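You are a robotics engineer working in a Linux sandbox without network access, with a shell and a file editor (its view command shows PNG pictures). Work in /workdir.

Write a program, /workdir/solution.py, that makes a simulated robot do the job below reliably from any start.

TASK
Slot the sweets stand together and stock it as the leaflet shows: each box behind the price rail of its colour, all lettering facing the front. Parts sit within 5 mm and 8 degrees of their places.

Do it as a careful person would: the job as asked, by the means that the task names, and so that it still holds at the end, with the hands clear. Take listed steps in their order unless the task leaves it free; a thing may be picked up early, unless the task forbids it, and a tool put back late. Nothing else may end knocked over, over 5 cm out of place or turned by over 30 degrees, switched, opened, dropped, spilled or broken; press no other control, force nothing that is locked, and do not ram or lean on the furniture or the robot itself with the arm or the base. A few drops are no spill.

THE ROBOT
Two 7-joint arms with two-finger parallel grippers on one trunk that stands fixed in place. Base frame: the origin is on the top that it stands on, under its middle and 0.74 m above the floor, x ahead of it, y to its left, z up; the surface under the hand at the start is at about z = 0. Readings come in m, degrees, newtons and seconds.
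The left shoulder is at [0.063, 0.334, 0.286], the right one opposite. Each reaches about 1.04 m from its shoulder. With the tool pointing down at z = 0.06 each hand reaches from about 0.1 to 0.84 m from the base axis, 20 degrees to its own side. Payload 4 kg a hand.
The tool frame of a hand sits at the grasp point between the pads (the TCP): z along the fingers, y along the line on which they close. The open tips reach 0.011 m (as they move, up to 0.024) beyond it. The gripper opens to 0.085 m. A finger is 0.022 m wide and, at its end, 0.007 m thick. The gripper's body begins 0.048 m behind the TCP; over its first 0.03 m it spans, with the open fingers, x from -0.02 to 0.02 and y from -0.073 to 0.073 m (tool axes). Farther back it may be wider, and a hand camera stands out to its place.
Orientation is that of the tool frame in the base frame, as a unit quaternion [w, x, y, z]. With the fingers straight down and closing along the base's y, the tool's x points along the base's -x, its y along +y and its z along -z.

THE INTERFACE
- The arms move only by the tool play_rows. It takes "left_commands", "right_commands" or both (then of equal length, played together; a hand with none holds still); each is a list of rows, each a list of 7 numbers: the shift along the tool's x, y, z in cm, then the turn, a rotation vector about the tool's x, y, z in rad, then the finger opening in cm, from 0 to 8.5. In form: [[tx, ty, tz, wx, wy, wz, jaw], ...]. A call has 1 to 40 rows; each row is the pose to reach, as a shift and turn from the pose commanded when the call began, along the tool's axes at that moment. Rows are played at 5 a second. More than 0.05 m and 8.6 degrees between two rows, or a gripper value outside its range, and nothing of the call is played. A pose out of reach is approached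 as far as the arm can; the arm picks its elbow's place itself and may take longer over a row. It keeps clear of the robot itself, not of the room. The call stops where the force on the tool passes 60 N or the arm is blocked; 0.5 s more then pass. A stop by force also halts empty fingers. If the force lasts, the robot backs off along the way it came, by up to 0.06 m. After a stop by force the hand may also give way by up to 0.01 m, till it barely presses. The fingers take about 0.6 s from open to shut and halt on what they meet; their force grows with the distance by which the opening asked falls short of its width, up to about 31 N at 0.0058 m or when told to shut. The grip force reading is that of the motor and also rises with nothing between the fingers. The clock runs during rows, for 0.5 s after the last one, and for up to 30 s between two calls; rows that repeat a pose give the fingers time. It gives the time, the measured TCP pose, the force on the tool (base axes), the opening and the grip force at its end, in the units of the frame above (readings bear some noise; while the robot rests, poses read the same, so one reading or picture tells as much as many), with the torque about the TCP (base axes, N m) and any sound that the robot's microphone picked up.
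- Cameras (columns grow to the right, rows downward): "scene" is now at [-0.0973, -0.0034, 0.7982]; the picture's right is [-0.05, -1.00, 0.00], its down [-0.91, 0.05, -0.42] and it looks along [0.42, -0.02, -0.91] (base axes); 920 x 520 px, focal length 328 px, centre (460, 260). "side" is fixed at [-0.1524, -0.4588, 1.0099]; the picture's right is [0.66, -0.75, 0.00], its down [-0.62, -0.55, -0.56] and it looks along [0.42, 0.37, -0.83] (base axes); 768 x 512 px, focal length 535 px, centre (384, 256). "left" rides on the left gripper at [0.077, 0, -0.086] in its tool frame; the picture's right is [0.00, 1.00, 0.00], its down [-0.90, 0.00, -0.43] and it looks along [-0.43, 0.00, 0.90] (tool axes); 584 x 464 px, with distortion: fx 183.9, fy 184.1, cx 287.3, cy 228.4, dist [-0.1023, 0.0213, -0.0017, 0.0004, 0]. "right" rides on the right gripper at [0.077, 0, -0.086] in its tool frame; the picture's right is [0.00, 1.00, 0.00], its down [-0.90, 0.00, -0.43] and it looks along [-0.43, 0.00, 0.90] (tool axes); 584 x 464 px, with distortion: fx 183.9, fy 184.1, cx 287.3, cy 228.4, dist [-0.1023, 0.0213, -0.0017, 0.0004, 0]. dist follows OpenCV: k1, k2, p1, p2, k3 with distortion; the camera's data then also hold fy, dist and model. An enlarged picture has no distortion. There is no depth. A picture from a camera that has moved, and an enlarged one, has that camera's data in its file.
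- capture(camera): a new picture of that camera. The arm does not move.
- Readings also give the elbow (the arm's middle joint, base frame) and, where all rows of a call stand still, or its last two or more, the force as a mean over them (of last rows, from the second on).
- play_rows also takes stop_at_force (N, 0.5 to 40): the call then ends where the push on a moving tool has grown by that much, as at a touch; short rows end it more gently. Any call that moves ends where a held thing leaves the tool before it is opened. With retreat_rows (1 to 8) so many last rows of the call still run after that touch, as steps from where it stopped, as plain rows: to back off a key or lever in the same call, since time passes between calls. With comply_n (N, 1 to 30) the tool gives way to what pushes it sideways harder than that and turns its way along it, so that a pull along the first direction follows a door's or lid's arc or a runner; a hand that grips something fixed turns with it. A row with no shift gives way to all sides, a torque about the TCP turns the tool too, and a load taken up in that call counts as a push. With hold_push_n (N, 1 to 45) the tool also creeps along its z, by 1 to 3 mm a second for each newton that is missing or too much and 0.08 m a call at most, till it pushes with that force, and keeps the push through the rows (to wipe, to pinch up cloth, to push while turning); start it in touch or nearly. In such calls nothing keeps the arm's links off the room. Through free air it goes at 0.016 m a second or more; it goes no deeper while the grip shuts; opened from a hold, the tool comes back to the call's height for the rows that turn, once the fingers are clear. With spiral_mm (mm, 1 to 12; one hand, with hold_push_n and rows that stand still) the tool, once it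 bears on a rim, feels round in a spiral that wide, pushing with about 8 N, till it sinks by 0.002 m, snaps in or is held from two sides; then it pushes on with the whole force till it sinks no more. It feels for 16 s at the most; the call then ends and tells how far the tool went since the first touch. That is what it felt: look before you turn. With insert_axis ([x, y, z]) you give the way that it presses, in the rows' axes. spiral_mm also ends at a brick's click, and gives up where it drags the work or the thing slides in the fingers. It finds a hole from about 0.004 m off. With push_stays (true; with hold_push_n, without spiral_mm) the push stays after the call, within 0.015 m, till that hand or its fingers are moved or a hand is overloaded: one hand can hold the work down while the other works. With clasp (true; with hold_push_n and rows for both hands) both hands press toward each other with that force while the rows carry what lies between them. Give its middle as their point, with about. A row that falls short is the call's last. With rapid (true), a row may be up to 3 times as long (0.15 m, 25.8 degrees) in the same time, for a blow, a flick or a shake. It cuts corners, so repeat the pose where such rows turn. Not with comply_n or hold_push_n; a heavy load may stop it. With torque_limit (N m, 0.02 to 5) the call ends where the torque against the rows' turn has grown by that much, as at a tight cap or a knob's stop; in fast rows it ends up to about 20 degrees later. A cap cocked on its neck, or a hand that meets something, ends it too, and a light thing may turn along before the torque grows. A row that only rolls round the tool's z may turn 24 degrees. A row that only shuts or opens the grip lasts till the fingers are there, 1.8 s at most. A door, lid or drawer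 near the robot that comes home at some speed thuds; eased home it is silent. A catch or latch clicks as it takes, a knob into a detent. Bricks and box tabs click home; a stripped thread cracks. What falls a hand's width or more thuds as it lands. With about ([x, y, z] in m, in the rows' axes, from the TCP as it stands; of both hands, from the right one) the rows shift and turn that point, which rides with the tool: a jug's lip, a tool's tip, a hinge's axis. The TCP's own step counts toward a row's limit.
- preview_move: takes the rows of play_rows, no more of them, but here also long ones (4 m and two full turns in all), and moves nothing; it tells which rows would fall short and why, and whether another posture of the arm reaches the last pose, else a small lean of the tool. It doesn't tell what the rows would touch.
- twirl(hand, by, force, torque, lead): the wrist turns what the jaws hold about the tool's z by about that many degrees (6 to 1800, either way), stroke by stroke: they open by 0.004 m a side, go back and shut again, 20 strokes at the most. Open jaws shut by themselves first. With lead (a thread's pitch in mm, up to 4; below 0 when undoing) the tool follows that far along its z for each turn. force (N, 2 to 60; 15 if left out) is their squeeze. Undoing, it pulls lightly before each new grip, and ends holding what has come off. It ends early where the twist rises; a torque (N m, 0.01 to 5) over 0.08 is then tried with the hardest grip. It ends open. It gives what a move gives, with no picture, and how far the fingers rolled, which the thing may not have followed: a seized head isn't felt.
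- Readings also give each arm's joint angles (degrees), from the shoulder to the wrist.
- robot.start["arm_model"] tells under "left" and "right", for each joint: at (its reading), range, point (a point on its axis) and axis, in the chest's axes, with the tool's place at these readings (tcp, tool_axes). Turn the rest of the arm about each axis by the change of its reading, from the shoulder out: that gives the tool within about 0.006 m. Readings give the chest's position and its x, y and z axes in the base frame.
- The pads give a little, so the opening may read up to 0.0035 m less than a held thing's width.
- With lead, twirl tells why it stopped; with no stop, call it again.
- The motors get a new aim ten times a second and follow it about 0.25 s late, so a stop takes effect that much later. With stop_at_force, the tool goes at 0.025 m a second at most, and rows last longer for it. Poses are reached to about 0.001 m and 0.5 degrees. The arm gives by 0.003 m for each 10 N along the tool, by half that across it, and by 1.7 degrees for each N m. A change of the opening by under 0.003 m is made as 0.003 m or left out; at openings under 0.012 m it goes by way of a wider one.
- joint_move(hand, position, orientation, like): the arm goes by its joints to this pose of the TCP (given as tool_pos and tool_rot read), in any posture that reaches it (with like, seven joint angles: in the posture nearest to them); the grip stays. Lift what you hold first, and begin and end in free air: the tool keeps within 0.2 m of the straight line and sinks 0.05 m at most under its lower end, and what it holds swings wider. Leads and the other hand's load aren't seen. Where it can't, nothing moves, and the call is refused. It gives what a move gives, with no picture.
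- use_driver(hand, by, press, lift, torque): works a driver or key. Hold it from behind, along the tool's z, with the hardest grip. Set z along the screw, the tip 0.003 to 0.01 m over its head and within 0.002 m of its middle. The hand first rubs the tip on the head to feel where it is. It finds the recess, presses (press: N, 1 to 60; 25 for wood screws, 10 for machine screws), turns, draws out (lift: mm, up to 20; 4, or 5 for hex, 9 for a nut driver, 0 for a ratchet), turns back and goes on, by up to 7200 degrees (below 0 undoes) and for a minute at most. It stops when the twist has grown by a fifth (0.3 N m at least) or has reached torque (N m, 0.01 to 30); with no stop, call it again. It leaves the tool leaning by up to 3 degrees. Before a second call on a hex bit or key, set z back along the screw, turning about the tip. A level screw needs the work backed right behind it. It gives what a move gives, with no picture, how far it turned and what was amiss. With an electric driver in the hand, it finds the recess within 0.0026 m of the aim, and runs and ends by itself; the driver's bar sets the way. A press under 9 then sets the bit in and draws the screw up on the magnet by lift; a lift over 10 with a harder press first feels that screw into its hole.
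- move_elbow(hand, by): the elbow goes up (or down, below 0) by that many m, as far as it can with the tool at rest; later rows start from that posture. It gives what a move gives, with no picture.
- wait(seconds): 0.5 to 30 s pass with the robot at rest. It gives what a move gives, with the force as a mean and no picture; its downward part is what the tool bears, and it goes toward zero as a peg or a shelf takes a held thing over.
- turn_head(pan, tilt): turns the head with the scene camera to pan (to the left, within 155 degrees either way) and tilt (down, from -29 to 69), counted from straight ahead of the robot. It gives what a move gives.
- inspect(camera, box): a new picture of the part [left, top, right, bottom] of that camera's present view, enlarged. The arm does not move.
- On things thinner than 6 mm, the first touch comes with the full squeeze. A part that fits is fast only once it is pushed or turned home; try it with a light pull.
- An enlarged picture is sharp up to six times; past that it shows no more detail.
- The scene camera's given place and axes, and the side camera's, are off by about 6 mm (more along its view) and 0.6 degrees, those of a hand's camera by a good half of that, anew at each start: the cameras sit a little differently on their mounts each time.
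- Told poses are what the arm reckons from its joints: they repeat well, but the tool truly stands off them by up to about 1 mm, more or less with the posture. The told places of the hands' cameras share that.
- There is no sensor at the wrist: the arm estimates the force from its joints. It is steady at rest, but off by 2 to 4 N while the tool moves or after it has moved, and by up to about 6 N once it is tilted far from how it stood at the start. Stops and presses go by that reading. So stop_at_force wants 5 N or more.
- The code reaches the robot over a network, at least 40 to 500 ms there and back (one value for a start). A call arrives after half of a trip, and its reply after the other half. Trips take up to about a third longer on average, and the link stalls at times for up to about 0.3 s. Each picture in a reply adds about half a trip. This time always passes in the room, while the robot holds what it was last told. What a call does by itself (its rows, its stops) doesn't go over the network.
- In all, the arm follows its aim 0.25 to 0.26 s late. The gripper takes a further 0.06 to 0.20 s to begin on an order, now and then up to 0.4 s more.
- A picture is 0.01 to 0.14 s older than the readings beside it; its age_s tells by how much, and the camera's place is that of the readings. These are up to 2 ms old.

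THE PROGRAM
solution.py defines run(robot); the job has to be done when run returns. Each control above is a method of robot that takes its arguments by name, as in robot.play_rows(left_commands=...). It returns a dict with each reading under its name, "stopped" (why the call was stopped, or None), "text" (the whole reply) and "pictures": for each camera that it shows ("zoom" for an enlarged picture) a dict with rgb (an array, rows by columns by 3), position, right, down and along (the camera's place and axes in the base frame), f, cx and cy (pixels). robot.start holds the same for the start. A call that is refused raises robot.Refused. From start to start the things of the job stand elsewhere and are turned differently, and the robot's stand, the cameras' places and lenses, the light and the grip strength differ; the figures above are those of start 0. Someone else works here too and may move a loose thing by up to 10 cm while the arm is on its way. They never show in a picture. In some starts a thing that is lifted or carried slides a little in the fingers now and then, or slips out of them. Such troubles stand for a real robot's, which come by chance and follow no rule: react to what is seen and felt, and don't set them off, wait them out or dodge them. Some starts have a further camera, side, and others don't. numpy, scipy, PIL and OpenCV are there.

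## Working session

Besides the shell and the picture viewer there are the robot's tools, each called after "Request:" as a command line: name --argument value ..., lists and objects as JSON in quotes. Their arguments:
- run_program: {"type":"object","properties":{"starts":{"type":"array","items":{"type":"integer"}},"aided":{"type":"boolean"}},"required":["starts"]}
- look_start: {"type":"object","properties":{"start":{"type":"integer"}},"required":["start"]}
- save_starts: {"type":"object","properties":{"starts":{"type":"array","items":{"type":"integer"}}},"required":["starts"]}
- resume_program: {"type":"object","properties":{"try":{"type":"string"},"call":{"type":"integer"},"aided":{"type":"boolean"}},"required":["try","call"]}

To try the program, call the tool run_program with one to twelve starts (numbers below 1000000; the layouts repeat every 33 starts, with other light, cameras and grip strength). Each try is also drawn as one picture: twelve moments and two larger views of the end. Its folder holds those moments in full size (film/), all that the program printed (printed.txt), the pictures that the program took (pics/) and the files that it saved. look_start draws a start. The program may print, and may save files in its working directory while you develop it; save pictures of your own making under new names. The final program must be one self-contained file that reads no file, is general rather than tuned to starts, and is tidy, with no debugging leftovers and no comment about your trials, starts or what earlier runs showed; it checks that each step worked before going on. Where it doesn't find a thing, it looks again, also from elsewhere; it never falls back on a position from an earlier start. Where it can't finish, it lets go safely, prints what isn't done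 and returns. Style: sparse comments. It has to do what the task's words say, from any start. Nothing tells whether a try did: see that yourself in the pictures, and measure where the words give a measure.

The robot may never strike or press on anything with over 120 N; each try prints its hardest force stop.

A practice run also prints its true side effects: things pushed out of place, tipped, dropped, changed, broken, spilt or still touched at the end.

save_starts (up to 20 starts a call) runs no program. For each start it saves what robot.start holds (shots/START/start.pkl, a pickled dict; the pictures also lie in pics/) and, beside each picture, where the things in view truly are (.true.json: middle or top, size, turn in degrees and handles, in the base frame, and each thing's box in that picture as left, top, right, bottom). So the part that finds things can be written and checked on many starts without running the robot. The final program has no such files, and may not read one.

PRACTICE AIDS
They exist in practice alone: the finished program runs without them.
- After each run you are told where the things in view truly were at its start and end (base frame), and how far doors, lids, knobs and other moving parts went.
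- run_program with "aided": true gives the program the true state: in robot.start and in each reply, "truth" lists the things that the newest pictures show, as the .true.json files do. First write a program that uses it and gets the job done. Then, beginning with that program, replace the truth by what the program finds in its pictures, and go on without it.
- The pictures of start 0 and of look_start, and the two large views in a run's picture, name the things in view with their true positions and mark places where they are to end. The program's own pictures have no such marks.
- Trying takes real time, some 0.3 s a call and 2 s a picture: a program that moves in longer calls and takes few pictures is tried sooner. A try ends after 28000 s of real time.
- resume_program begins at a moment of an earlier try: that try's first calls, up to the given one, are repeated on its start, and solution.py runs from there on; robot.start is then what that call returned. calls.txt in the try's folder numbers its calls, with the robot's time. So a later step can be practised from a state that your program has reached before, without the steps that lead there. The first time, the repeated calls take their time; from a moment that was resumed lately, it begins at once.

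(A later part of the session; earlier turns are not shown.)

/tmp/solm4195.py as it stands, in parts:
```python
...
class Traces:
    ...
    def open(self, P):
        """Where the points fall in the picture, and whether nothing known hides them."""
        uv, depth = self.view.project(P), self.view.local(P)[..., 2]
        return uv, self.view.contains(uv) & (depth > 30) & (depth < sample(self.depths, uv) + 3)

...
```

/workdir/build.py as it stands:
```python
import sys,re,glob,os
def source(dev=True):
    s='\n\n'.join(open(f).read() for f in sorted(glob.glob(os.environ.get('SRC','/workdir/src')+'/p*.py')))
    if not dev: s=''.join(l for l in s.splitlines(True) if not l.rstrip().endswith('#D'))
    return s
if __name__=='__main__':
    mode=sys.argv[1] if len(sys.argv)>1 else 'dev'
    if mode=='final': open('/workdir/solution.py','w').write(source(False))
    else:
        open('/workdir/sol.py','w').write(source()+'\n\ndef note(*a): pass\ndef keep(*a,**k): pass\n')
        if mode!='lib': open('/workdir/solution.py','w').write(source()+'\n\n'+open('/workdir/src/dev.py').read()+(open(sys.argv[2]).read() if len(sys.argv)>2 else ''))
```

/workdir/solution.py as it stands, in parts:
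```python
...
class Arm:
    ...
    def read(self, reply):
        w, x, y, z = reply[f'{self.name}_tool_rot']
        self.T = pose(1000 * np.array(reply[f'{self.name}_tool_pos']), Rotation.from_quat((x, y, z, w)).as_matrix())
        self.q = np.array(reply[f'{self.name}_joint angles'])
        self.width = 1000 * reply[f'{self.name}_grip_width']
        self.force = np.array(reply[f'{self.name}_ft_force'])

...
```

```bash
cd /workdir && sed -n 330,613p src/p5_job.py; sed -n 262,300p runs/022_start93/log.txt
```

```text
                             in zip(self.outlines([view], parts), np.swapaxes(poses, 0, 1))).argmax()]
            self.level(lean)
        note('  sway', lean, untwist(inv(eye) @ view.T))  #D
        view.T = eye
        return lean

    def calibrate(self, arm):
        """Finds how the hand's camera sits, from four unlike views of the base that agree."""
        poses, sights, rough = [], [], self.base.T
        for i, (aside, lean) in enumerate(STATIONS * 3):
            x, y = rough[:2, 3]
            view = self.peer(arm, apply(rough, patch((0, 0), 135, 145, (0, BASE_TOP))), 310,
                             aside=aside, unlike=poses[-3:], leans=(lean, .15, .45, .8))
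            poses.append(arm.T)
            for base, share, amount in detect(view, 'base', 'yellow', (x - 250, x + 250, y - 250, y + 250),
                                              Solid.of(), None, 1):
                keep('calibration', view, [base], (share, amount))  #D
                if share > .66 - .01 * i and amount > 80:
                    sights.append((view.told, inv(view.T) @ base.T))
                    rough = base.T
            if len(sights) == 4:
                offset, T, misfits = hand_eye(*zip(*sights), rough)
                note('calibration', arm.name, untwist(offset), untwist(T), round(misfits.max(), 1))  #D
                if misfits.max() < 1.2 + .35 * i:
                    self.body.cameras[arm.name].offset, self.base.T = offset, T
                    return
                sights.pop(misfits.argmax() if misfits.max() < 12 else 0)
        raise Setback(f'the {arm.name} camera does not show the base well')

    def sightings(self, view, kind, colour, count):
        x, y = self.base.T[:2, 3]
        known = [self.base] + self.parts
        scenery = Solid.join([p.solid() for p in known] + [RACK_LEVEL] * (kind in ('header', 'rail', 'side')))
        if kind == 'side':
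            slots = () if self.rack is None else (self.rack @ shift(RACK_PITCH * i, 0, 6) for i in (1, 2))
            return [settle(kind, colour, T @ turn(Z, a), view, scenery) for T in slots for a in (-90, 90)]
        ignored = Solid.join(p.solid() for p in known if p.colour == colour or (p.kind, colour) == ('header', 'red'))
        return detect(view, kind, colour, (-160, x + 150, y - 640, y + 640), scenery, ignored, count + 1)

    def take_stock(self, views):
        """Adds the parts that the views show and that are not known yet; tells which kinds are still lacking."""
        had = len(self.parts)  #D
        for kind, colour, _ in KIT:
            count = self.lacking().count((kind, colour))
            found = [(amount * share ** 2 * min(view.scale(part.centre()), 1.2), part)
                     for view in (views if count else ())
                     for part, share, amount in self.sightings(view, kind, colour, count)
                     if share > .5 and amount > .12 * len(part.shape.points)]
            for _, part in sorted(found, key=lambda r: -r[0]):
                if count and part.solid().gap(Solid.join(p.solid() for p in [self.base] + self.parts)) > -3.:
                    self.parts.append(part)
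                    note('found', part, np.round(untwist(part.T), 1), round(_))  #D
                    count -= 1
                    if kind == 'header' and self.rack is None:
                        self.rack = flat(*part.T[:2, 3], 0, heading(part.T))
        for v in views * (len(self.parts) != had or bool(self.lacking())): keep('stock', v, self.parts, self.lacking(), self)  #D
        return self.lacking()

    def find_props(self, views):
        """Measures the things behind the work, where the views show them better than earlier ones."""
        for kind, (place, spread) in PROPS.items():
            known = [p for p in self.props if p.kind == kind]
            prop, others = Part(kind, 'white', self.base.T @ place), self.scenery(*known)
            for scale, blurs in ((1, (8, 5, 3, 2)), (.12, (2, 1.2, .7))):
                freedom = Freedom([prop], np.multiply(spread, scale ** np.repeat((1, .6), 3)), pose(prop.T[:3, 3]))
                outlines = [Outline(view, prop, others) for view in views]
                search(outlines, freedom, freedom.sigma, blurs)
                refine(outlines, [freedom])
                slide = Freedom([prop], (1, 1.5 * spread[1], 0, 0, .2, .5))
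                search(outlines, slide, slide.sigma * (scale == 1), (3, 2, 1.2))
            share, prop.amount = agreement(outlines)
            note('prop', kind, untwist(inv(self.base.T) @ prop.T), round(share, 2), round(prop.amount))  #D
            if share > .45 and prop.amount > max([30] + [p.amount for p in known]):
                self.props = [p for p in self.props if p not in known] + [prop]
        self.fence()

    def stand_view(self, top=120):
        return self.body.look('scene', apply(self.base.T, np.vstack([patch((0, 0), 150, 160, (0, 120)),
                                                                     patch((POST_X, 0), 0, 120, [top])])))

    def scene_views(self):
        self.rest_both()
        x, y = self.base.T[:2, 3]
        return [self.body.look('scene', patch((x - 150, y + side * 260), 300, 400)) for side in (1, -1)]

    def calibrate_head(self):
        """Finds how the head's camera sits, from the base as the hands have measured it."""
        self.rest_both()
        view, (x, y), results = self.stand_view(), self.base.T[:2, 3], []
        eye, found = view.T, detect(view, 'base', 'yellow', (x - 250, x + 250, y - 250, y + 250), Solid.of(), None, 1)
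        for T in [self.base.T] + [T for seen, _, _ in found for T in (seen.T, flat(*seen.T[:2, 3], 0, heading(seen.T)))]:
            view.T = self.base.T @ inv(T) @ eye
            for _ in range(2):
                result = self.register(view, (14, 14, 14, .6, .6, 1.5))
            results.append((view.T, *result))
        T, share, _ = max(results, key=merit)
        note('scene', share, _, untwist(inv(view.told) @ T), [round(r[1], 2) for r in results])  #D
        if share < .6:
            raise Setback('the head camera does not show the base well')
        self.body.cameras['scene'].offset = inv(view.told) @ T

    def survey(self):
        body = self.body
        self.parts, self.props, self.rack = [], [], None
        self.rest_both()
        body.face_table()
        self.base = self.find_base()
        self.fence()
        views = []
        for arm, side in zip(body.arms, (1, -1)):
            self.calibrate(arm)
            x, y = self.base.T[:2, 3]
            views.append(self.peer(arm, patch((x - 150, y + side * 330), 200, 260), 450))
        self.level()
        self.calibrate_head()
        overview = self.scene_views() + views
        self.take_stock(overview)
        for offset in HAUNTS:
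            if self.lacking():
                self.take_stock(self.encircle(patch(self.base.T[:2, 3] + offset, 230, 230), 440, 1))
        self.rest_both()
        self.find_props([body.look('scene', patch(self.base.T[:2, 3] + (200, 50), 120, 560, (0, 250)))] + overview)
        self.clutter = np.vstack([self.timber(view) for view in views])
        self.seats = leaflet(self.base)

    def track(self, part, view):
        before = part.T
        share, _ = locate(part, view, self.scenery(part), LYING['fallen' if part.fallen() else part.kind])
        note('  track', part, np.round((share, _), 2), untwist(inv(before) @ part.T))  #D
        if share < .5:
            part.T = before
        return share >= .5

    def in_view(self, part, view):
        """The share of the part's edge points that the view should show."""
        return len(Outline(view, part, self.scenery(part)).points) / len(part.shape.points)

    def follow(self, views, parts):
        """Follows loose parts in the views, and forgets those that are gone."""
        for part in parts:
            near = [v for v in views if norm(v.eye - part.centre()) < 400 or part.shape.size.min() > 10]
            shown = sorted((v for v in near if self.in_view(part, v) > .25), key=lambda v: -v.scale(part.centre()))
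            if shown and not any(self.track(part, view) for view in shown):
                self.lose(part)

    def timber(self, view):
        """Points of the wooden frame that the shelves lie on."""
        shelves = Solid.join(p.solid() for p in self.loose() if p.kind == 'shelf')
        if not len(shelves.c):
            return np.zeros((0, 3))
        (x0, y0, _), (x1, y1, _) = shelves.corners().min(0) - 40, shelves.corners().max(0) + 40
        wood = view.from_above(view.tone('tan') * view.open_mask(self.scenery()), 11, (x0, x1, y0, y1), 3.) > .22
        i, j = np.nonzero(cv2.morphologyEx(np.uint8(wood), cv2.MORPH_OPEN, np.ones((2, 2), np.uint8), anchor=(0, 0)))
        P = np.c_[x0 + 3. * i, y0 + 3. * j, np.full(len(i), 9.)]
        return P[shelves.distance(P).min(0) < 40]

    # ------------------------------------------------------------ finding a part that has gone astray

    def alike(self, colour):
        """The known things that show the colour."""
        solids = [p.solid() for p in [self.base] + self.parts + self.props if p.colour == colour or p in self.props
                  or (p.kind, colour) in (('header', 'red'), ('header', 'tan'), ('base', 'tan'))]
        if colour == 'red':
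            solids.append(Solid.of((-110, -100, -85, 85, BASE_TOP - 1, BASE_TOP)).at(self.base.T))
        if colour == 'tan' and self.rack is not None:
            solids.append(RACK.at(self.rack))
        return Solid.join(solids)

    def discover(self, kind, colour, views, P, likely, least):
        """The part that best explains what the views show round the points and that isn't known yet."""
        if len(views) < 2:
            return None
        area, scenery = np.c_[P.min(0), P.max(0)][:2].ravel(), self.scenery()
        alike = {c: self.alike(c) for c in [colour] + ['red'] * (kind == 'header')}
        traces = [Traces(view, alike, area, scenery) for view in views]
        kindred, found = [p for p in self.parts if p.kind == kind], []
        stand = Solid.join(p.solid() for p in self.stand())
        shape, clouds, taken = SHAPES[kind], lumps(traces, area, 3), occupancy(scenery, area)
        seeds = [strewn(lump) for lump in clouds + 2 * clouds[:1]]
        if norm(likely[:2, 3] - P.mean(0)[:2]) < 150:
            seeds[1:1] = [toppled(shape, likely, slant) for slant in (3, 3, 25, 3, 25)]
        for poses in [None] + seeds:
            rough = [likely] if poses is None else coverings(traces, taken, shape, poses)
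            part, share, amount = pick_out(kind, colour, views, rough, scenery, likely)
            note('  discover', kind, colour, np.round(part.centre()), round(share, 2), round(amount))  #D
            if share > least and amount > .2 * len(part.shape.points) and part.solid().gap(stand) > -15 \
                    and not any(part.doubles(p) for p in kindred):
                found.append((part, share, amount))
                if share > .75 and amount > .45 * len(part.shape.points):
                    break
        best = max(found, key=merit, default=[None])[0]
        for v in views: keep('discover', v, [best] * bool(best), best and untwist(best.T), self)  #D
        return best

    def seek(self, kind, colour):
        """Looks for a part however it lies, first where it was last, and then measures it from close by."""
        last = self.last_seen.get((kind, colour), self.base.T)
        for spot in [apply(last, SHAPES[kind].centre)[:2], *(self.base.T[:2, 3] + HAUNTS)]:
            P = patch(spot, 270, 270)
            self.rest_both()
            views = [self.body.look('scene', P)] + self.encircle(P, 470, 2)
            self.find_props(views)
            part = self.discover(kind, colour, views, P, last, .55)
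            if not part:
                self.follow(views, self.loose())
                part = self.discover(kind, colour, views, P, last, .55)
            if part:
                P = part.shape.solid.grown(35).at(part.T).corners()
                self.parts.append(part)
                close = self.encircle(P, 260)
                self.parts.remove(part)
                part = self.discover(kind, colour, close, P, part.T, .62)
            if part:
                others, part.stray = self.loose(), True
                self.parts.append(part)
                self.follow(views + close, others)
                return part
        raise Setback(f'a {colour} {kind} is not to be found')

    def sits(self, part, views):
        """Whether the views show the part in its seat, with its lettering the right way round."""
        before, play = part.T, Freedom([part], np.add(PLAY[part.kind], (.6, .6, .6, .6, .6, .3)))
        share, _ = self.fit(views, [part], play, 2 * play.sigma + (0, 0, part.seat.depth, 2, 2, 0), .8)
        orient(part, views, self.scenery(part), part.T, trust=.06)
        note('  sits', part.seat.name, round(share, 2), round(_), part.seat.error(part.T))  #D
        found, part.T = part.T, before
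        return share > .45 and part.seat.holds(found)

    def find_stand(self):
        """A view of the stand from the head, and the lean of its sides."""
        self.rest_both()
        view = self.stand_view(max(120, *(p.solid().corners()[:, 2].max() for p in self.stand())))
        self.sway(view)
        if not self.anchor(view):
            raise Setback('the stand is not in sight')
        return view, self.sway(view)

    def set_upright(self, lean):
        """Pushes leaning sides back with the shut fingertips, at the top of a post or at the header's end."""
        body, way, options = self.body, np.sign(lean) * self.base.T[:3, 1], []
        upper = [p for p in self.stand() if p.kind in ('side', 'header')]
        half, height = (115, 228) if len(upper) > 2 else (SIDE_Y + 4, 196)
        tips = pose(-(half + 11 + RUN_UP) * way) @ self.base.T @ shift(POST_X, 0, height)
        for arm, (tilt, toll), yaw in itertools.product(body.arms, TILTS[:5], (90, -90)):
            room = self.room(arm, *upper, other=body.other(arm).rest())
            T = tips @ turn(Y, 180 + tilt) @ turn(Z, yaw) @ shift(z=-tip_reach(0))
            if room.hand_gap(hand_solid(0).at([shift(z=HOVER) @ T, T, pose(RUN_UP * way) @ T])) > 4:
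                options += [(toll + cost + travel(arm.q, q) / 2, q, T, arm) for cost, q in stances(arm, room, T, Z, 0)]
        if not options:
            raise Setback('there is no way to set the sides upright')
        _, q, T, arm = min(options, key=lambda o: o[0])
        note('UPRIGHT', lean, arm.name, len(options), np.round(untwist(T)))  #D
        body.set_jaw(arm, 0)
        self.go(arm, q)
        if body.move(arm, T, 5, stop_at_force=8):
            body.move(arm, pose((RUN_UP + .7) * way) @ T, 2, stop_at_force=8)
            note('  shoved', untwist(inv(T) @ arm.T), arm.force)  #D
        body.play(arm, [shift(z=h) @ pose(-8 * way) @ arm.aim for h in (0, 0, 30, HOVER)])

    def audit(self):
        """Checks the parts in the stand, from close by where the head leaves a doubt."""
        view, lean = self.find_stand()
        for _ in range(3):
            if abs(lean) > .8:
                self.set_upright(lean)
                view, lean = self.find_stand()
        if abs(lean) > 1.3 and not self.undone():
            raise Setback('the sides do not stand upright')
        bearing = {s for seat in self.seats if seat.part for s in seat.supports}
        due = [seat.part for seat in self.seats if seat.part and not (seat in bearing and self.undone())]
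        # A rail or the header is judged once nothing leans on it any more.
        loose = Solid.join(p.solid() for p in self.loose())
        doubtful = [p for p in due if (p.kind not in ('rail', 'header') or p.solid().gap(loose) > 6)
                    and not self.sits(p, [view])]
        keep('audit', view, self.stand(), [str(p) for p in doubtful], self)  #D
        if doubtful:
            views = self.encircle(Solid.join(p.solid() for p in self.stand()).corners(), 330)
            for view in views:
                self.register(view, (4, 4, 4, .3, .3, .4))
            for part in doubtful:
                if not self.sits(part, views):
                    if part.seat in bearing:
                        raise Setback(f'the {part.seat.name} does not sit in its place')
                    self.lose(part)
[264 455s 1748s]   sight whole [0.21 0.07 0.49 0.08 0.01 0.03] play [ 1.01 -0.05  1.02 -0.19  0.25  0.3 ] leans [-0.26  0.01] spare 0.0 error [ 1.08  0.08  1.02 -0.19  0.25  0.32]
[264 455s 1748s] keep 64 sight [  0.95  41.     0.97 316.94]
[264 455s 1748s] PLACED middle blue box [ 1.08  0.08  1.02 -0.19  0.25  0.32] 0.95
[264 455s 1749s] plan right blue box left cost 22.5 at [ 185. -255.    1.    0.    0.  -16.] G [11.  0. 53.] [-0.5   0.   -0.87] [ 0.9  0.  -0.5] 40 47 0 25 
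[266 458s 1757s] route left 50 1 0 [ 66.  67.   0.  36. -23.  97. -49.] rows 25
[268 464s 1776s]   track blue box [ 0.95 51.23] [-0.62  0.18 -0.18  0.1   0.07 -0.16]
[268 464s 1777s]   track red box [ 0.91 49.32] [-0.99  0.96  0.44 -0.02 -0.08  0.77]
[268 464s 1777s]   track green box [ 0.98 53.  ] [ 0.36 -0.18 -0.01 -0.07 -0.08  0.72]
[268 464s 1777s]   track green box [ 0.96 49.  ] [ 1.92 -0.47 -0.06 -0.02  0.12  0.07]
[268 464s 1777s] keep 65 pick None
[272 468s 1793s]   gripped 39.6 [-0.8  1.4  1.8] [-0.46  0.18  0.1   0.07  0.12 -0.11]
[274 471s 1807s] route left 50 1 50 [ 69.  60.   0.  30.  28.  80. 109.] joints
[274 471s 1808s] REFUSED joint_move it found no way there; nothing moved
[275 475s 1824s] SETBACK no free way for the left arm
[275 475s 1824s] route left 0 1 50 [ 66.  67.   0.  36. -22.  97. -49.] joints
[275 475s 1828s] REFUSED joint_move it found no way there; nothing moved
[276 478s 1839s] route left 0 1 50 [ 66.  67.   0.  36. -22.  97. -49.] rows 7
[280 484s 1865s]     resync [-1.2  -0.28 -1.61  0.01  0.13  0.02]
[281 485s 1868s]     resync [ 1.04 -0.06  2.06  0.   -0.   -0.  ]
[282 486s 1874s]   lost blue box [ 185. -255.   29.]
[282 486s 1874s] route left 0 2 0 [  0. -25.   0.  70.   0. 105. -90.] joints
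[285 492s 1894s]   sway -0.25 [ 1.78  0.28 -1.84 -0.11 -0.11 -0.25]
[285 492s 1894s]   anchor [  0.88 454.45   1.88   0.64]
[285 492s 1894s]   sway -0.25 [-4.1  -2.69  0.6  -0.07  0.2   0.24]
[286 492s 1897s] route right 0 1 0 [-54.  14.   0.  95.  -9. 101. 145.] joints
[288 496s 1910s] route right 0 1 0 [126.   1.  20. 100.  16. 107.  50.] joints
[290 505s 1933s] prop carton [ 208.68 -360.1     0.     -0.      0.01    3.9 ] 1.0 47
[290 505s 1933s] prop leaflet [151.1  305.     1.02   0.46  22.63  -1.82] 0.78 18
[290 505s 1934s]     orient blue box [ 0.42 -0.03 -0.03  0.34]
[290 505s 1934s]     orient blue box [ 0.51 -0.07 -0.07  0.43]
[290 505s 1934s]     orient blue box [ 0.53 -0.07 -0.07  0.45]
[290 505s 1934s]     orient blue box [ 0.53 -0.07 -0.07  0.45]
[290 505s 1934s]     free [ 186. -255.   -0.    0.   -0.  -16.] 0.90/140 gap 21.7 level ['0.90/140 d0.6']
[290 505s 1934s]   discover box blue [ 186. -255.   28.] 0.9 141
[290 505s 1934s] keep 66 discover [ 185.97 -254.69   -0.      0.     -0.    -16.63]
[290 505s 1934s] keep 67 discover [ 185.97 -254.69   -0.      0.     -0.    -16.63]
[290 505s 1934s] keep 68 discover [ 185.97 -254.69   -0.      0.     -0.    -16.63]
[290 505s 1934s] route right 0 1 0 [-27.   9.   0. 131. -24.  66. -78.] joints
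[292 513s 1953s] route right 0 1 0 [ 73.   4. -20. 135.  24.  68.  46.] joints
```

```bash
cd /workdir && sed -n 1,300p src/p6_job.py
```

```text
# ---------------------------------------------------------------- the job

# For each long part: the axis along which it lies, and how far from the middle its two ends enter.
ENDS = {'side': (X, 102.), 'rail': (Y, 85.), 'shelf': (Y, SIDE_Y), 'header': (Y, SIDE_Y), 'box': (Y, 20.)}
LEAD = 7.
DITHER = (0, 0, .8, -.8, 0, 1.5, -1.5, 0)
MEETING_SPOTS = ((350, 320), (420, 370), (330, 450), (500, 420))
PATIENCE = 90.
FAULTS = (Setback, ValueError, ArithmeticError, LookupError, cv2.error)


class Job(Bench):
    def __init__(self, robot):
        super().__init__(robot)
        self.handled, self.banned = None, set()

    # ------------------------------------------------------------ choosing what to do

    def cheapest(self, parts, choice, onward):
        arms, other = self.body.arms, self.body.other
        tolls = {arm: 3. * (other(arm).T[2, 3] < 500) for arm in arms}
        for lean in (25, 55):
            plans = [best_plan(part, choice[part.kind], {a: self.room(a, part, other=other(a).rest(lean)) for a in arms},
                               tolls, onward, self.banned) for part in parts]
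            if any(plans):
                plan = min(filter(None, plans), key=lambda p: p.cost)
                plan.rest = lean
                return plan
        return None

    def direct(self, parts, goals):
        def onward(arm, room, grasp, picks):
            return best_place(arm, room, goals, grasp, grasp.G, picks)
        return self.cheapest(parts, GRASPS, onward)

    def receptions(self, giver, part, G, held, seat, ways):
        """Grasps by which the other arm can take over a part held at G and bring it to the seat, cheapest first."""
        taker, found = self.body.other(giver), []
        room = self.room(taker, part, other=giver.rest())
        for grasp in GRASPS[part.kind]:
            if ways.get((taker, grasp), True) and (gap := hands_gap(part, G, held, grasp)) > 6:
                if (taker, grasp) not in ways:
                    ways[taker, grasp] = best_place(taker, room, seat.goals(), grasp, grasp.G, [(0, taker.rest())])
                if ways[taker, grasp]:
                    found.append((grasp.cost + (14 - gap) / 2 + ways[taker, grasp].cost, grasp))
            if len(found) > 7:
                break
        return sorted(found, key=lambda r: r[0])

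    def relayed(self, part, seat):
        """A plan in which one hand takes the part anyhow and hands it to the other."""
        ways = {}

        def onward(arm, room, grasp, picks):
            found = self.receptions(arm, part, grasp.G, grasp, seat, ways)
            return Way(found[0][0] + min(c for c, _ in picks), None, 0, arm.rest()) if found else None
        return self.cheapest([part], SPARE_GRASPS, onward)

    def free_spots(self, part, lie=np.eye(4), *shunned):
        """Poses on the table where the part would be clear of everything, the roomy ones first."""
        x, y = self.base.T[:2, 3]
        spots = [T for kind, T in self.vacated if kind == part.kind and T[2, 2] > .95]
        table = itertools.product(np.arange(70, x + 61, 30), y + np.arange(-510, 511, 30), (0,), (0, 90))
        spots += sorted((flat(*spot) @ lie for spot in table), key=lambda T: norm(T[:2, 3] - (250, 0)))
        site = Solid.of((x - 135, x + 125, y - 135, y + 135, 0, 200))
        others = Solid.join([self.scenery(part), self.backdrop, MAST_PLATE, site, *shunned])
        posts = np.vstack([MAST[:5]] + [arm.kin.spheres(arm.q)[0, :5] for arm in self.body.arms])
        frames = Solid.join(SHAPES[kind].solid.at(T) for kind, T in self.vacated if kind == 'shelf' and T[2, 3] > 8)
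        taken = []
        for room, T in itertools.product((22, 8), spots):
            solid = part.shape.solid.at(T)
            low = solid.corners().min(0)
            if low[0] > 2 * room and solid.gap(others) > room and solid.gap_to_spheres(posts) > 16 + 2 * room \
                    and all(apart(T, other)[0] > 50 for other in taken) \
                    and (low[2] > 2 or solid.distance(self.clutter).min(initial=99) > room + 3
                         and solid.gap(frames) > room - 12):
                taken.append(T)
                yield T

    def aside(self, part, seat=None, *shunned):
        """A plan that sets the part down on the table; with a seat, so that it can be taken from there to that."""
        lying = part.T
        for T in itertools.islice(self.free_spots(part, np.eye(4), *shunned), 8 * (part.kind in ('box', 'shelf'))):
            plan = self.direct([part], [(T @ turn(Z, a), (0,)) for a in ((0, 180) if T[2, 3] < 2 else (0,))])
            if plan:
                part.T = plan.way.goal
                onward = seat is None or self.direct([part], seat.goals())
                part.T = lying
                if onward:
                    return plan
        return None

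    def plans(self, seat):
        """Ways toward filling the seat, the simplest first, each with the seat if it ends there."""
        way = SHAPES[seat.kind].solid.at([shift(z=h) @ seat.goal() for h in (0, 15, 30)])
        fitting = [p for p in self.loose() if seat.takes(p)]
        blocking = [p for p in self.loose() if p.solid().gap(way) < 1][:1]
        groups = [blocking] if blocking else [[p for p in fitting if p.stray], [p for p in fitting if not p.stray]]
        for parts in groups:
            parts = [p for p in parts if p in fitting]
            yield self.direct(parts, seat.goals()), seat
            for part in parts:
                yield self.aside(part, seat), None
                yield self.relayed(part, seat), seat
        wanted = Solid.join(p.solid() for p in blocking or fitting)
        for part in blocking + [p for p in self.loose() if p not in fitting and p.solid().gap(wanted) < 38]:
            yield self.aside(part, None, wanted.grown(25)), None

    def plan(self):
        empty = [seat for seat in self.seats if not seat.part]
        due = [s for s in empty if s.kind == 'rail'] if empty[0].kind == 'rail' else empty[:1]
        for seat in due:
            for plan, end in self.plans(seat):
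                if plan:
                    plan.seat = end
                    return plan
        for part, seat in itertools.product(self.loose(), due):
            if part.stray and seat.takes(part):
                self.handled = part
                self.drag(part, seat)
                break
        raise Setback(f'there is no way to bring the {empty[0].name} to its place')

    def drag(self, part, seat):
        """Draws a part that offers no hold into the open, with the shut fingertips pressed on it."""
        body, lying, began = self.body, part.T, time.process_time()
        rooms = {arm: self.room(arm, part, other=body.other(arm).rest()) for arm in body.arms}
        for move in escapes(part, rooms[body.arms[0]]):
            if time.process_time() - began > PATIENCE:
                return
            part.T = pose(move) @ lying
            useful = self.direct([part], seat.goals()) or self.relayed(part, seat)
            part.T = lying
            options = [(*way, arm) for arm in body.arms if useful for way in presses(arm, rooms[arm], part, move)]
            if options:
                _, q, T, arm = min(options, key=lambda o: o[0])
                note('drag', part, arm.name, move, np.round(untwist(T)))  #D
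                self.rest(body.other(arm))
                body.set_jaw(arm, 0)
                self.go(arm, q)
                body.move(arm, shift(z=12) @ T)
                if not body.move(arm, shift(z=-5) @ T, 3, stop_at_force=5) and (arm.T - T)[2, 3] < 6:
                    body.move(arm, pose(move) @ arm.aim, 6, hold_push_n=7)
                    note('  dragged', untwist(inv(T) @ arm.T), arm.force)  #D
                    part.T, arm.aim = pose(move) @ part.T, arm.T
                body.move(arm, shift(z=HOVER) @ arm.aim, 20)
                return

    # ------------------------------------------------------------ taking a part

    def shown(self, name, P):
        """Those of the points that the robot doesn't hide from the camera."""
        hands, arms = self.body.blockers()
        eye = self.body.camera_pose(name)[:3, 3]
        seen = ~(hands.hides(eye, P) | spheres_hide(arms, eye, P))
        return P[seen] if seen.sum() > 3 else P

    def examine(self, arm, part, spot):
        """Measures a part under the hand, and its neighbours."""
        body = self.body
        near = [p for p in self.loose() if p is not part and p.solid().gap(part.solid(), 70.) < 70]
        view = body.look(arm.name, self.shown(arm.name, np.vstack([apply(part.T, part.shape.points), patch(spot, 70, 70)])))
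        found = self.track(part, view)
        self.follow([view], near)
        keep('pick', view, [part] + near, None, self)  #D
        if not found:
            self.lose(part)
        if self.lacking():
            raise Setback('a part is not where it was')

    def fetch(self):
        body = self.body
        for _ in range(8):
            plan = self.plan()
            arm, part, grasp = plan.arm, plan.part, plan.grasp
            note('plan', plan.seat.name if plan.seat else 'ASIDE %s' % untwist(plan.way.goal), arm.name, 'cost %.1f' % plan.cost, 'at', np.round(untwist(part.T)), 'G', np.round(grasp.G[:3, 3]), np.round(grasp.G[:3, 2], 2), np.round(grasp.G[:3, 0], 1), grasp.width, plan.opening, plan.way.lean, plan.rest, 'RELAY' * (plan.way.goal is None))  #D
            self.rest(body.other(arm), plan.rest)
            body.set_jaw(arm, plan.opening)
            self.go(arm, plan.pick)
            expected = part.T
            self.examine(arm, part, (part.T @ grasp.G)[:3, 3])
            moved, turned = apart(expected, part.T)
            if moved > 20 or turned > 15 or pick_gap(self.room(arm, part), part, grasp, plan.opening) < 1.5:
                continue
            if not body.reaches(arm, part.T @ grasp.G):
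                note('  out of reach')  #D
                self.banned.add((arm, grasp))
                continue
            self.handled, lying, up = part, part.T, upward(part, grasp)
            self.seize(arm, part, grasp, up)
            self.vacated.append((part.kind, lying))
            if not body.play(arm, [pose(h * up) @ arm.aim for h in (3, 9, 18, 32, 48, HOVER)]):
                raise Setback(f'the {part} does not come up')
            return plan
        raise Setback('there is no hold on the next part')

    def grip(self, arm, part, grasp):
        self.body.set_jaw(arm, grasp.width - 3.2 if part.kind == 'box' else 0)
        return -min(1.6 if part.kind == 'box' else 3.6, grasp.width / 2) < arm.width - grasp.width < 2 + grasp.askew / 6

    def seize(self, arm, part, grasp, up):
        """Comes down on the part, against the direction up, and closes the fingers on it."""
        body, T, opening = self.body, part.T @ grasp.G, arm.jaw
        body.move(arm, pose(48 * up) @ T)
        there = any(body.move(arm, T, 5., stop_at_force=9) or (arm.T - T)[:3, 3] @ up < 3 for _ in range(2))
        if not there or not self.grip(arm, part, grasp):
            note('  missed', there, arm.width, untwist(inv(T) @ arm.T))  #D
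            self.banned.add((arm, grasp))
            body.set_jaw(arm, opening)
            body.move(arm, pose(HOVER * up) @ T)
            raise Setback(f'the fingers did not get hold of the {part}')
        note('  gripped', round(arm.width, 1), arm.force, untwist(inv(T) @ arm.T))  #D
        arm.held, arm.held_width, arm.grasp = part, arm.width, grasp
        arm.grip = twist(untwist(inv(arm.T) @ T) * (1, 0, 1, 0, 1, 0)) @ inv(grasp.G)

    def let_go(self, arm, nudge=np.eye(4)):
        """Opens a little first, so that a thin part that is flicked falls back upright."""
        body, grasp, part = self.body, arm.grasp, arm.held
        arm.held = None
        if part.kind == 'side':
            body.play(arm, [arm.aim] * 4, jaw=12.5)
        body.set_jaw(arm, grasp.release)
        body.play(arm, [shift(z=h) @ nudge @ arm.aim for h in (3, 6, 10, 20, 38, HOVER)])

    def way_to(self, arm, goals, least):
        return best_place(arm, self.room(arm), goals, arm.grasp, inv(arm.grip), [(0, arm.q)], least)

    def set_down(self, arm, way):
        part, T = arm.held, way.goal @ inv(arm.grip)
        self.go(arm, arm.kin.solve(shift(z=HOVER) @ T, way.posture)[0][0])
        self.body.move(arm, shift(z=25) @ T, 20)
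        self.body.move(arm, shift(z=-2) @ T, 4, stop_at_force=7)
        self.let_go(arm)
        part.T = way.goal

    def put_away(self, arm):
        """Sets down what the hand holds, where such a part lay or else on the free table."""
        part = arm.held
        self.rest(self.body.other(arm))
        lie = turn(Y, 180) @ arm.grip
        lie = shift(z=-part.shape.solid.at(lie).corners()[:, 2].min()) @ lie
        others = Solid.join(p.solid() for p in [self.base] + self.parts if p is not part)
        former = [T for kind, T in self.vacated[::-1] if kind == part.kind and part.shape.solid.at(T).gap(others) > 1]
        for least in (1., -4.):
            for T in itertools.chain(former, self.free_spots(part, lie)):
                goals = [(T @ flip, (0,)) for flip in part.shape.flips[:1 if part.kind == 'side' else 4]]
                if way := self.way_to(arm, goals, least):
                    return self.set_down(arm, way)
        raise Setback(f'there is no place to put the {part} down')

    # ------------------------------------------------------------ passing a part from hand to hand

    def meet(self, giver, D):
        """Brings the hands together so that the free one stands back from the pose D of the giver's tool frame."""
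        taker, options = self.body.other(giver), []
        room = self.room(giver, other=taker.rest())
        facing = aligning(unit(apply(D, WRIST) - WRIST), unit(taker.kin.points[1] - giver.kin.points[1]))
        for (toll, (x, z)), angle in itertools.product(enumerate(MEETING_SPOTS), range(0, 360, 30)):
            A = shift(x, max(0, self.right_limit + 590), z) @ turn(Y, angle) @ facing @ pose(-D[:3, 3] / 2)
            for first, a in sorted(stances(giver, room, A, 0 * Z, giver.width), key=lambda s: s[0])[:1]:
                if sweep_gaps(giver, room, a[None]).min() > 28:
                    rest = self.room(taker, other=a)
                    options += [(toll + first + second + travel(giver.q, a) / 2, a, b)
                                for second, b in stances(taker, rest, A @ D, -2 * (A @ D)[:3, 2], taker.jaw)
                                if sweep_gaps(taker, rest, b[None]).min() > 10]
        if options:
            _, a, b = min(options, key=lambda o: o[0])
            note('  meet', len(options), round(_, 1), np.round(a), np.round(b))  #D
            self.rest(taker)
            self.go(giver, a)
            self.go(taker, b)
        return bool(options)

    def regard(self, giver):
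        """Measures a held part with the cameras of both hands."""
        part = giver.held
        P = part.shape.solid.grown(22).at(part.T).corners()
        views = [self.body.look(arm.name, P) for arm in (giver, self.body.other(giver))]
        self.body.check_hold(giver)
        eye, pinch, askew, results = views[0].T, giver.T @ shift(z=15), giver.grasp.askew, []
        across = max(np.vstack([part.T[:3, :3].T, -part.T[:3, :3].T]), key=lambda axis: axis @ pinch[:3, 1])
        squared = pinch @ aligning(across @ pinch[:3, :3], Y) @ inv(pinch) @ part.T
        flips = part.shape.flips if part.kind == 'shelf' else [np.eye(4)]
        for rough, flip in itertools.product([part.T] + [squared] * bool(askew), flips):
            part.T, views[0].T = rough @ flip, eye
            play = Freedom([part], (3, .6 + askew / 24, 3, 1.5 + askew / 3, 4, 1), pinch)
            self.fit(views, [part], play, (12, 2, 10, 3 + askew / 2, 14, 2), .85, (1.5, .9, .5), (2., 1.2))
            mismatch = Freedom([views[0], part], (1.5, 1.5, 1.5, .3, .3, .3), giver.T)
            for reaches in ((2., 1.2), (1., .7)):
                refine(self.outlines(views, [part]), [play, mismatch], reaches)
            results.append((part.T, *agreement(self.outlines(views, [part])), views[0].T))
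            note('  regard', play.v, mismatch.v, np.round([agreement(self.outlines([v], [part])) for v in views], 2).ravel())  #D
        part.T, share, _, views[0].T = max(results, key=merit)
        for v in views: keep('regard', v, [part], None, self)  #D
        if share < .4:
            raise Setback(f'the {part} is not in the hand as it should be')
        orient(part, views, self.scenery(part), part.T)
        giver.grip = inv(giver.T) @ part.T

    def hand_over(self, giver, seat):
```

```bash
cd /workdir && sed -n 300,573p src/p6_job.py; cat src/p9_run.py
```

```text
    def hand_over(self, giver, seat):
        """Passes the part to the other hand, which takes it so that it can put it in the seat."""
        body, taker, part, ways = self.body, self.body.other(giver), giver.held, {}
        if part.kind == 'rail' and any(self.meet(giver, shift(z=60) @ turn(axis, 180)) for axis in (X, Y)):
            self.regard(giver)
        for _ in range(3):
            self.rest(taker)
            for _, grasp in self.receptions(giver, part, inv(giver.grip), giver.grasp, seat, ways):
                body.set_jaw(taker, grasp.openings[0])
                if (taker, grasp) not in self.banned and self.meet(giver, giver.grip @ grasp.G):
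                    break
            else:
                break
            note('  taking', np.round(grasp.G[:3, 3]), np.round(grasp.G[:3, 2], 2), np.round(grasp.G[:3, 0], 1), grasp.width)  #D
            expected = part.T @ grasp.G
            self.regard(giver)
            T = part.T @ grasp.G
            if max(apart(expected, T)) < 25 and hands_gap(part, inv(giver.grip), giver.grasp, grasp) > 3 \
                    and body.reaches(taker, T):
                self.seize(taker, part, grasp, -T[:3, 2])
                giver.held = None
                body.set_jaw(giver, giver.grasp.release)
                body.play(giver, [giver.aim @ shift(z=-h) for h in (6, 18, 38, HOVER, 90)])
                self.rest(giver)
                return taker
        raise Setback(f'the {part} cannot be passed to the {taker.name} hand')

    # ------------------------------------------------------------ measuring at the stand

    def witness(self, arm, P, top):
        """A second view of the points, from the head or else from the other hand."""
        scenery = self.scenery(arm.held).grown(-1)
        hands, arms = self.body.blockers()

        def worth(name):
            T = self.body.camera_pose(name)
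            inside = unit(apply(inv(T), P))[:, 2] > .65
            return np.mean(inside & ~Solid.join([hands, scenery]).hides(T[:3, 3], P) & ~spheres_hide(arms, T[:3, 3], P))
        view, mate = self.stand_view(top), self.body.other(arm).name
        views = [view] if self.anchor(view) else []
        if (not views or worth('scene') < .5 * worth(mate)) and worth(mate) > .15:
            view = self.body.look(mate, np.vstack([P, self.base.solid().corners()]))
            share, amount = self.register(view, (4, 4, 4, .3, .3, .4))
            note('  witness', mate, np.round((worth(mate), worth('scene'), share, amount), 2))  #D
            views += [view] * bool(share > .55 and amount > 30)
        return views

    def in_hand(self, arm, views):
        """Fits the held part, which may have slid between the fingers or been taken far from where it was meant to."""
        part, results = arm.held, []
        play = Freedom([part], (3, .4, 3, .2, 2.5, .2), arm.T @ shift(z=12))
        self.fit(views, [part], play, (4, 1, 5, .4, 3, .4), .9, (1.5, .9, .5), (1.5, 1.))
        near, v = part.T, play.v
        for spread, enough in (((14, 1, 24, .4, 14, .4), .7), ((.45 * part.shape.size.max(), .5, 5, .2, 3, .2), .85)):
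            part.T, play.v = near, v.copy()
            share, _ = self.fit(views, [part], play, spread, enough, (1.5, .9, .5), (1.5, 1.))
            results.append((share - .03 * len(results), part.T, play.v))
        _, part.T, play.v = max(results, key=lambda r: r[0])
        return play

    def sight(self, arm, seat, part):
        """Measures the part, held or let go, together with the stand; gives the share of its outline that is found."""
        self.level()
        own = apply(part.T, part.shape.points)
        around = apply(seat.goal(), part.shape.solid.grown(14).corners())
        near = np.vstack([apply(s.part.T, s.part.shape.points) for s in seat.supports])
        view = self.body.look(arm.name, self.shown(arm.name, np.vstack([own, around, near])))
        hidden = near[~view.shows(near, Solid.of())]
        subject = hidden if len(seat.supports) == 2 and arm.held and len(hidden) else own
        others = []
        for second in (part.kind != 'box', True):
            if second and not others:
                others = self.witness(arm, subject, own[:, 2].max() if part.kind == 'header' else 120)
            whole = Freedom(self.stand() + others, (2, 2, 1.5, .15, .15, .3), self.base.T)
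            share = self.fit([view], self.steady(), whole, (4, 4, 2.5, .2, .2, .6), .7, (1.5, .8))[0]
            if share > .5 or others:
                break
        if share < .5 and not others:
            raise Setback('the stand is not where it was')
        views = [view] + others
        freedoms = [whole] + [Freedom([v], (3, 3, 3, .2, .2, .2)) for v in others]
        firm = [p for p in self.stand() if p.kind in ('base', 'side', 'shelf') and p is not part]
        for p in firm[1:]:
            freedoms.append(Freedom([p], np.add(PLAY[p.kind], (0, 0, .15, .05, .05, 0))))
            if p.kind == 'side' and len(seat.supports) == 2:
                self.fit(views, [p], freedoms[-1], (0, 0, 0, 4.5, 0, 0), .8, (1.5, .9, .5), ())
                freedoms[-1].v[:] = 0
        if arm.held:
            play = self.in_hand(arm, views)
        else:
            play = Freedom([part], np.add(PLAY[part.kind], (.6, .6, .6, .6, .6, .3)))
            self.fit(views, [part], play, 2 * play.sigma + (0, 0, seat.depth, 2, 2, 0), .8, (1.5, .9, .5), (1.5, 1.))
        found = play.v.copy()  #D
        play.v *= .3
        for reaches in ((1.5, 1.), (.7, .5)):
            refine(self.outlines(views, firm + [part]), freedoms + [play], reaches)
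        if arm.held:
            arm.grip = inv(arm.T) @ part.T
        note('  sight whole', whole.v, 'play', play.v + .7 * found, 'leans', np.array([p.seat.error(p.T)[3] for p in firm if p.kind == 'side']), 'spare %.1f' % seat.spare(), 'error', seat.error(part.T))  #D
        for v in views: keep('sight', v, firm + [part], (*agreement(self.outlines([v], [part])), *agreement(self.outlines([v], firm))), self)  #D
        return agreement(self.outlines(views, [part]))[0]

    # ------------------------------------------------------------ putting a part in its place

    def align(self, arm, target, point):
        """Brings a point of the held part over its target by the arm's readings, coming from above each time."""
        for _ in range(3):
            off = apply(target, point) - apply(arm.held.T, point)
            note('    align', off)  #D
            if abs(off[1]) < .45 and abs(off[0]) < .8:
                return
            aim = pose(off * (.8, .8, 0)) @ arm.aim
            self.body.play(arm, [shift(z=h) @ aim for h in (2, 2, 1, 0)])

    def offer(self, arm, seat, lean, dither):
        """Lowers the part into its seat, one end ahead of the other; tells how high it has stayed."""
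        body, part = self.body, arm.held
        goal = seat.nearest(part.T)
        axis, half = ENDS[part.kind]
        on_tabs, hand = len(seat.supports) == 2, inv(arm.grip)
        axis = axis * (np.sign(hand[:3, 0 if on_tabs else 3] @ axis) or 1)
        across = np.cross(Z, axis)
        slope = 0 if part.kind == 'box' else np.degrees(LEAD / 2 / half)

        def at(height, slide=0., tilt=0., aside=0.):
            end = pose(half * axis)
            return (goal @ pose(slide * axis + aside * across + height * Z) @ turn(Y, -lean)
                    @ end @ turn(across, tilt) @ inv(end))
        first, second = (seat.spare() / 2, dither - seat.spare() / 2) if on_tabs else (-2., 1.) if slope else (0., 0.)
        entry = at(seat.depth + 3, first, slope)
        above = shift(z=max(0., (part.T - entry)[2, 3])) @ entry
        body.play(arm, body.line(arm.aim, above @ hand, 20) + body.line(above @ hand, shift(z=3) @ entry @ hand, 15)
                  + [shift(z=h) @ entry @ hand for h in (1.5, 0)])
        if on_tabs:
            self.align(arm, entry, half * axis)
        trim = pose((arm.aim - entry @ hand)[:3, 3] * (on_tabs, on_tabs, 0))
        heights = np.linspace(seat.depth + 2, seat.depth - LEAD / 2, 6 if on_tabs else 13)
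        sway = (0 if on_tabs else 1.) * np.exp(.5j * np.pi * np.arange(len(heights)))
        sway[-1] = 0
        body.play(arm, [trim @ at(h, first + s.real * (not slope), slope, s.imag + dither * (not on_tabs)) @ hand
                        for h, s in zip(heights, sway)])
        lag = (arm.T - arm.aim)[2, 3]
        note('    entered', seat.error(part.T), 'lag %.1f' % lag, arm.force)  #D
        if lag > 2 and arm.force[2] > 5:
            return seat.depth
        way = [at(heights[-1] - k * .3, second, slope * (1 - k / 5)) for k in (0, 0, 1, 2, 3, 4, 5)]
        way = (way if slope else []) + [at(h, 0) for h in np.arange(heights[-1] - 3, 0, -2.)] + [at(-.8)]
        if not body.play(arm, [trim @ T @ hand for T in way], stop_at_force=12) \
                and 2 < seat.error(part.T)[2] < seat.depth - 5:
            body.move(arm, trim @ at(-.8) @ hand, 1.5, stop_at_force=16)
        note('    pushed', seat.error(part.T), arm.force)  #D
        return seat.error(part.T)[2]

    def straighten(self, arm, seat, part, held_at):
        """Takes a leaning side between the fingers once more."""
        for _ in range(3):
            if abs(seat.error(part.T)[3]) < 1.2:
                return
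            self.body.set_jaw(arm, 36)
            self.body.move(arm, shift(z=2) @ held_at, 5, stop_at_force=8)
            self.grip(arm, part, arm.grasp)
            arm.held, arm.grip = part, inv(held_at) @ seat.goal()
            self.let_go(arm)
            part.T = seat.goal()
            self.sight(arm, seat, part)

    def deliver(self, arm, seat):
        """Brings the held part over its seat and measures it there; gives the arm that then holds it and the lean."""
        part = arm.held
        for _ in range(4):
            way = self.way_to(arm, seat.goals(), 2.5) or self.way_to(arm, seat.goals(), .5)
            if not way:
                arm = self.hand_over(arm, seat)
                continue
            hover = way.goal @ shift(-18 * (part.kind == 'shelf'), 0, HOVER) @ turn(Y, -way.lean) @ inv(arm.grip)
            self.go(arm, arm.kin.solve(hover, way.posture)[0][0])
            if self.sight(arm, seat, part) < (.6 if part.kind == 'shelf' else .45):
                raise Setback(f'the {part} is not in the hand as it should be')
            goal = seat.nearest(way.goal)
            moved, turned = apart(goal, way.goal)
            gap = place_gap(self.room(arm), goal @ turn(Y, -way.lean) @ inv(arm.grip), arm.grasp)
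            note('  deliver', np.round((moved, turned, gap, way.lean), 1))  #D
            if moved < 15 and turned < 5 and gap > 0:
                return arm, way.lean
        raise Setback(f'the {part} does not get to its place')

    def place(self, arm, seat):
        body, part = self.body, arm.held
        arm, lean = self.deliver(arm, seat)
        for dither in DITHER:
            high = self.offer(arm, seat, lean, dither)
            if high < 2.2:
                break
            body.move(arm, shift(z=seat.depth + 16 - seat.error(part.T)[2]) @ arm.aim, 8)
            self.sight(arm, seat, part)
        else:
            raise Setback(f'the {seat.name} does not go in')
        # A rail goes in leaning where the header leaves the knuckles no room; a fingertip then sets it upright.
        held_at, knuckles = arm.aim, seat.goal() @ shift(z=105)
        self.let_go(arm, knuckles @ turn(Y, -3.4 * bool(lean)) @ inv(knuckles))
        part.T, part.seat = seat.nearest(part.T), seat
        share = self.sight(arm, seat, part)
        if part.kind == 'side':
            self.straighten(arm, seat, part, held_at)
        note('PLACED', seat.name, seat.error(part.T), round(share, 2))  #D
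        if share < .3 or not seat.holds(part.T):
            raise Setback(f'the {seat.name} does not sit in its place')
        seat.part = part

    # ------------------------------------------------------------ the whole job

    def recover(self):
        """Frees the hands and finds out afresh how things stand."""
        body = self.body
        for arm in body.arms:
            if arm.held:
                self.put_away(arm)
            elif arm.grasp and arm.jaw < arm.grasp.width:
                body.set_jaw(arm, arm.grasp.release)
                body.move(arm, shift(z=raised(arm, self.room(arm, self.handled), arm.q)[:4][-1][0]) @ arm.aim, 25)
        if self.handled:
            self.lose(self.handled)
            self.handled = None
        self.find_stand()
        for _ in range(3):
            for kind, colour in self.lacking():
                part = self.seek(kind, colour)
                for seat in self.seats:
                    if seat.ready() and seat.takes(part) and seat.holds(part.T):
                        part.seat, seat.part = seat, part
            self.audit()
            if not self.lacking():
                return

    def advance(self):
        plan = self.fetch()
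        if plan.seat:
            self.place(plan.arm, plan.seat)
        else:
            self.set_down(plan.arm, plan.way)
        self.handled = None
        if plan.seat and plan.part.stray or not self.undone():
            self.audit()

    def work(self):
        """Fills seat after seat; gives up when many tries in a row bring it no further."""
        tries, fewest, trouble = 0, np.inf, None
        while tries < 10:
            try:
                if not self.seats:
                    self.survey()
                elif trouble or self.lacking():
                    self.recover()
                elif self.undone():
                    self.advance()
                else:
                    return None
                trouble = None
            except FAULTS as fault:
                note('SETBACK', fault if isinstance(fault, Setback) else traceback.format_exc())  #D
                trouble = fault
            tries += bool(trouble) or .25
            if self.seats and len(self.undone()) < fewest:
                tries, fewest, self.banned = 0, len(self.undone()), set()
        return trouble

    def finish(self):
        for arm in self.body.arms:
            with suppress(*FAULTS):
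                if arm.held:
                    self.put_away(arm)
        for arm in self.body.arms:
            with suppress(*FAULTS):
                self.rest(arm)
def run(robot):
    job = Job(robot)
    trouble = job.work()
    job.finish()
    if trouble or job.undone():
        print(f'Not done: {", ".join(job.undone()) or "the last check"}.', f'Last trouble: {trouble}.' if trouble else '')
    else:
        print('The stand is assembled and stocked.')
```

```bash
cd /workdir && python3 build.py final && grep -n "note(\|keep(\|#D\|traceback\|open(\|pickle" solution.py; cp solution.py old/sol023.py; wc -l solution.py; python3 -m pyflakes solution.py 2>/dev/null | head; python3 -c "import ast;ast.parse(open('solution.py').read());print('ok')"; sed -n 1,40p solution.py
```

```text
2574 solution.py
ok
"""Assembles and stocks the sweets stand. Lengths are in mm, angles in degrees, poses are 4x4 matrices."""
import itertools
import time
from collections import namedtuple
from contextlib import suppress

import cv2
import numpy as np
from numpy.linalg import inv, norm
from scipy import ndimage
from scipy.spatial.transform import Rotation

HANDS = ('left', 'right')
X, Y, Z = np.eye(3)
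RANDOM = np.random.default_rng(0)


# ---------------------------------------------------------------- geometry

def pose(p=(0, 0, 0), R=None):
    T = np.eye(4)
    T[:3, 3] = p
    if R is not None:
        T[:3, :3] = R
    return T


def shift(x=0., y=0., z=0.):
    return pose((x, y, z))


def turn(axis, angle):
    return pose(R=Rotation.from_rotvec(np.radians(angle) * np.asarray(axis, float)).as_matrix())


def twist(v):
    """Pose (or poses) from a shift and a rotation vector."""
    v = np.asarray(v, float)
    T = np.zeros(v.shape[:-1] + (4, 4))
    T[..., :3, :3] = Rotation.from_rotvec(np.radians(v[..., 3:])).as_matrix()
```

```bash
cd /workdir && grep -n "#" solution.py | grep -v -- "-----" ; awk 'length>125' solution.py | wc -l
```

```text
175:# Each part's frame is the stand's: x from the front to the back, z up, the origin in the middle of its foot.
176:# An edge is its two ends, the normals of its two faces and the widths of those faces.
693:# Levels at which the colour must show, then the footprint along y and x, and the foot's height.
772:# Spots (y, z) of the front that bear white ink, and spots that are bare.
1111:# For each kind: the closing axis, the width there, openings to come with, the one to leave with, fingertip spots.
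1119:# Further holds, from any side, on parts that have fallen: the closing axis, the width there, spots midway in the part.
1424:# Likely errors along and about a part's axes: where it lies, in the fingers, and on its seat.
1429:# The things behind the work: where to look for each, from the base, and how far round.
1432:# How far sideways and outward the hand leans to look at the base.
1434:# Places to look at, from the base.
1436:# How far the sides can lean in their slots, and how far off the fingers come down to push them upright.
1998:        # A rail or the header is judged once nothing leans on it any more.
2015:# For each long part: the axis along which it lies, and how far from the middle its two ends enter.
2490:        # A rail goes in leaning where the header leaves the knuckles no room; a fingertip then sets it upright.
0
```

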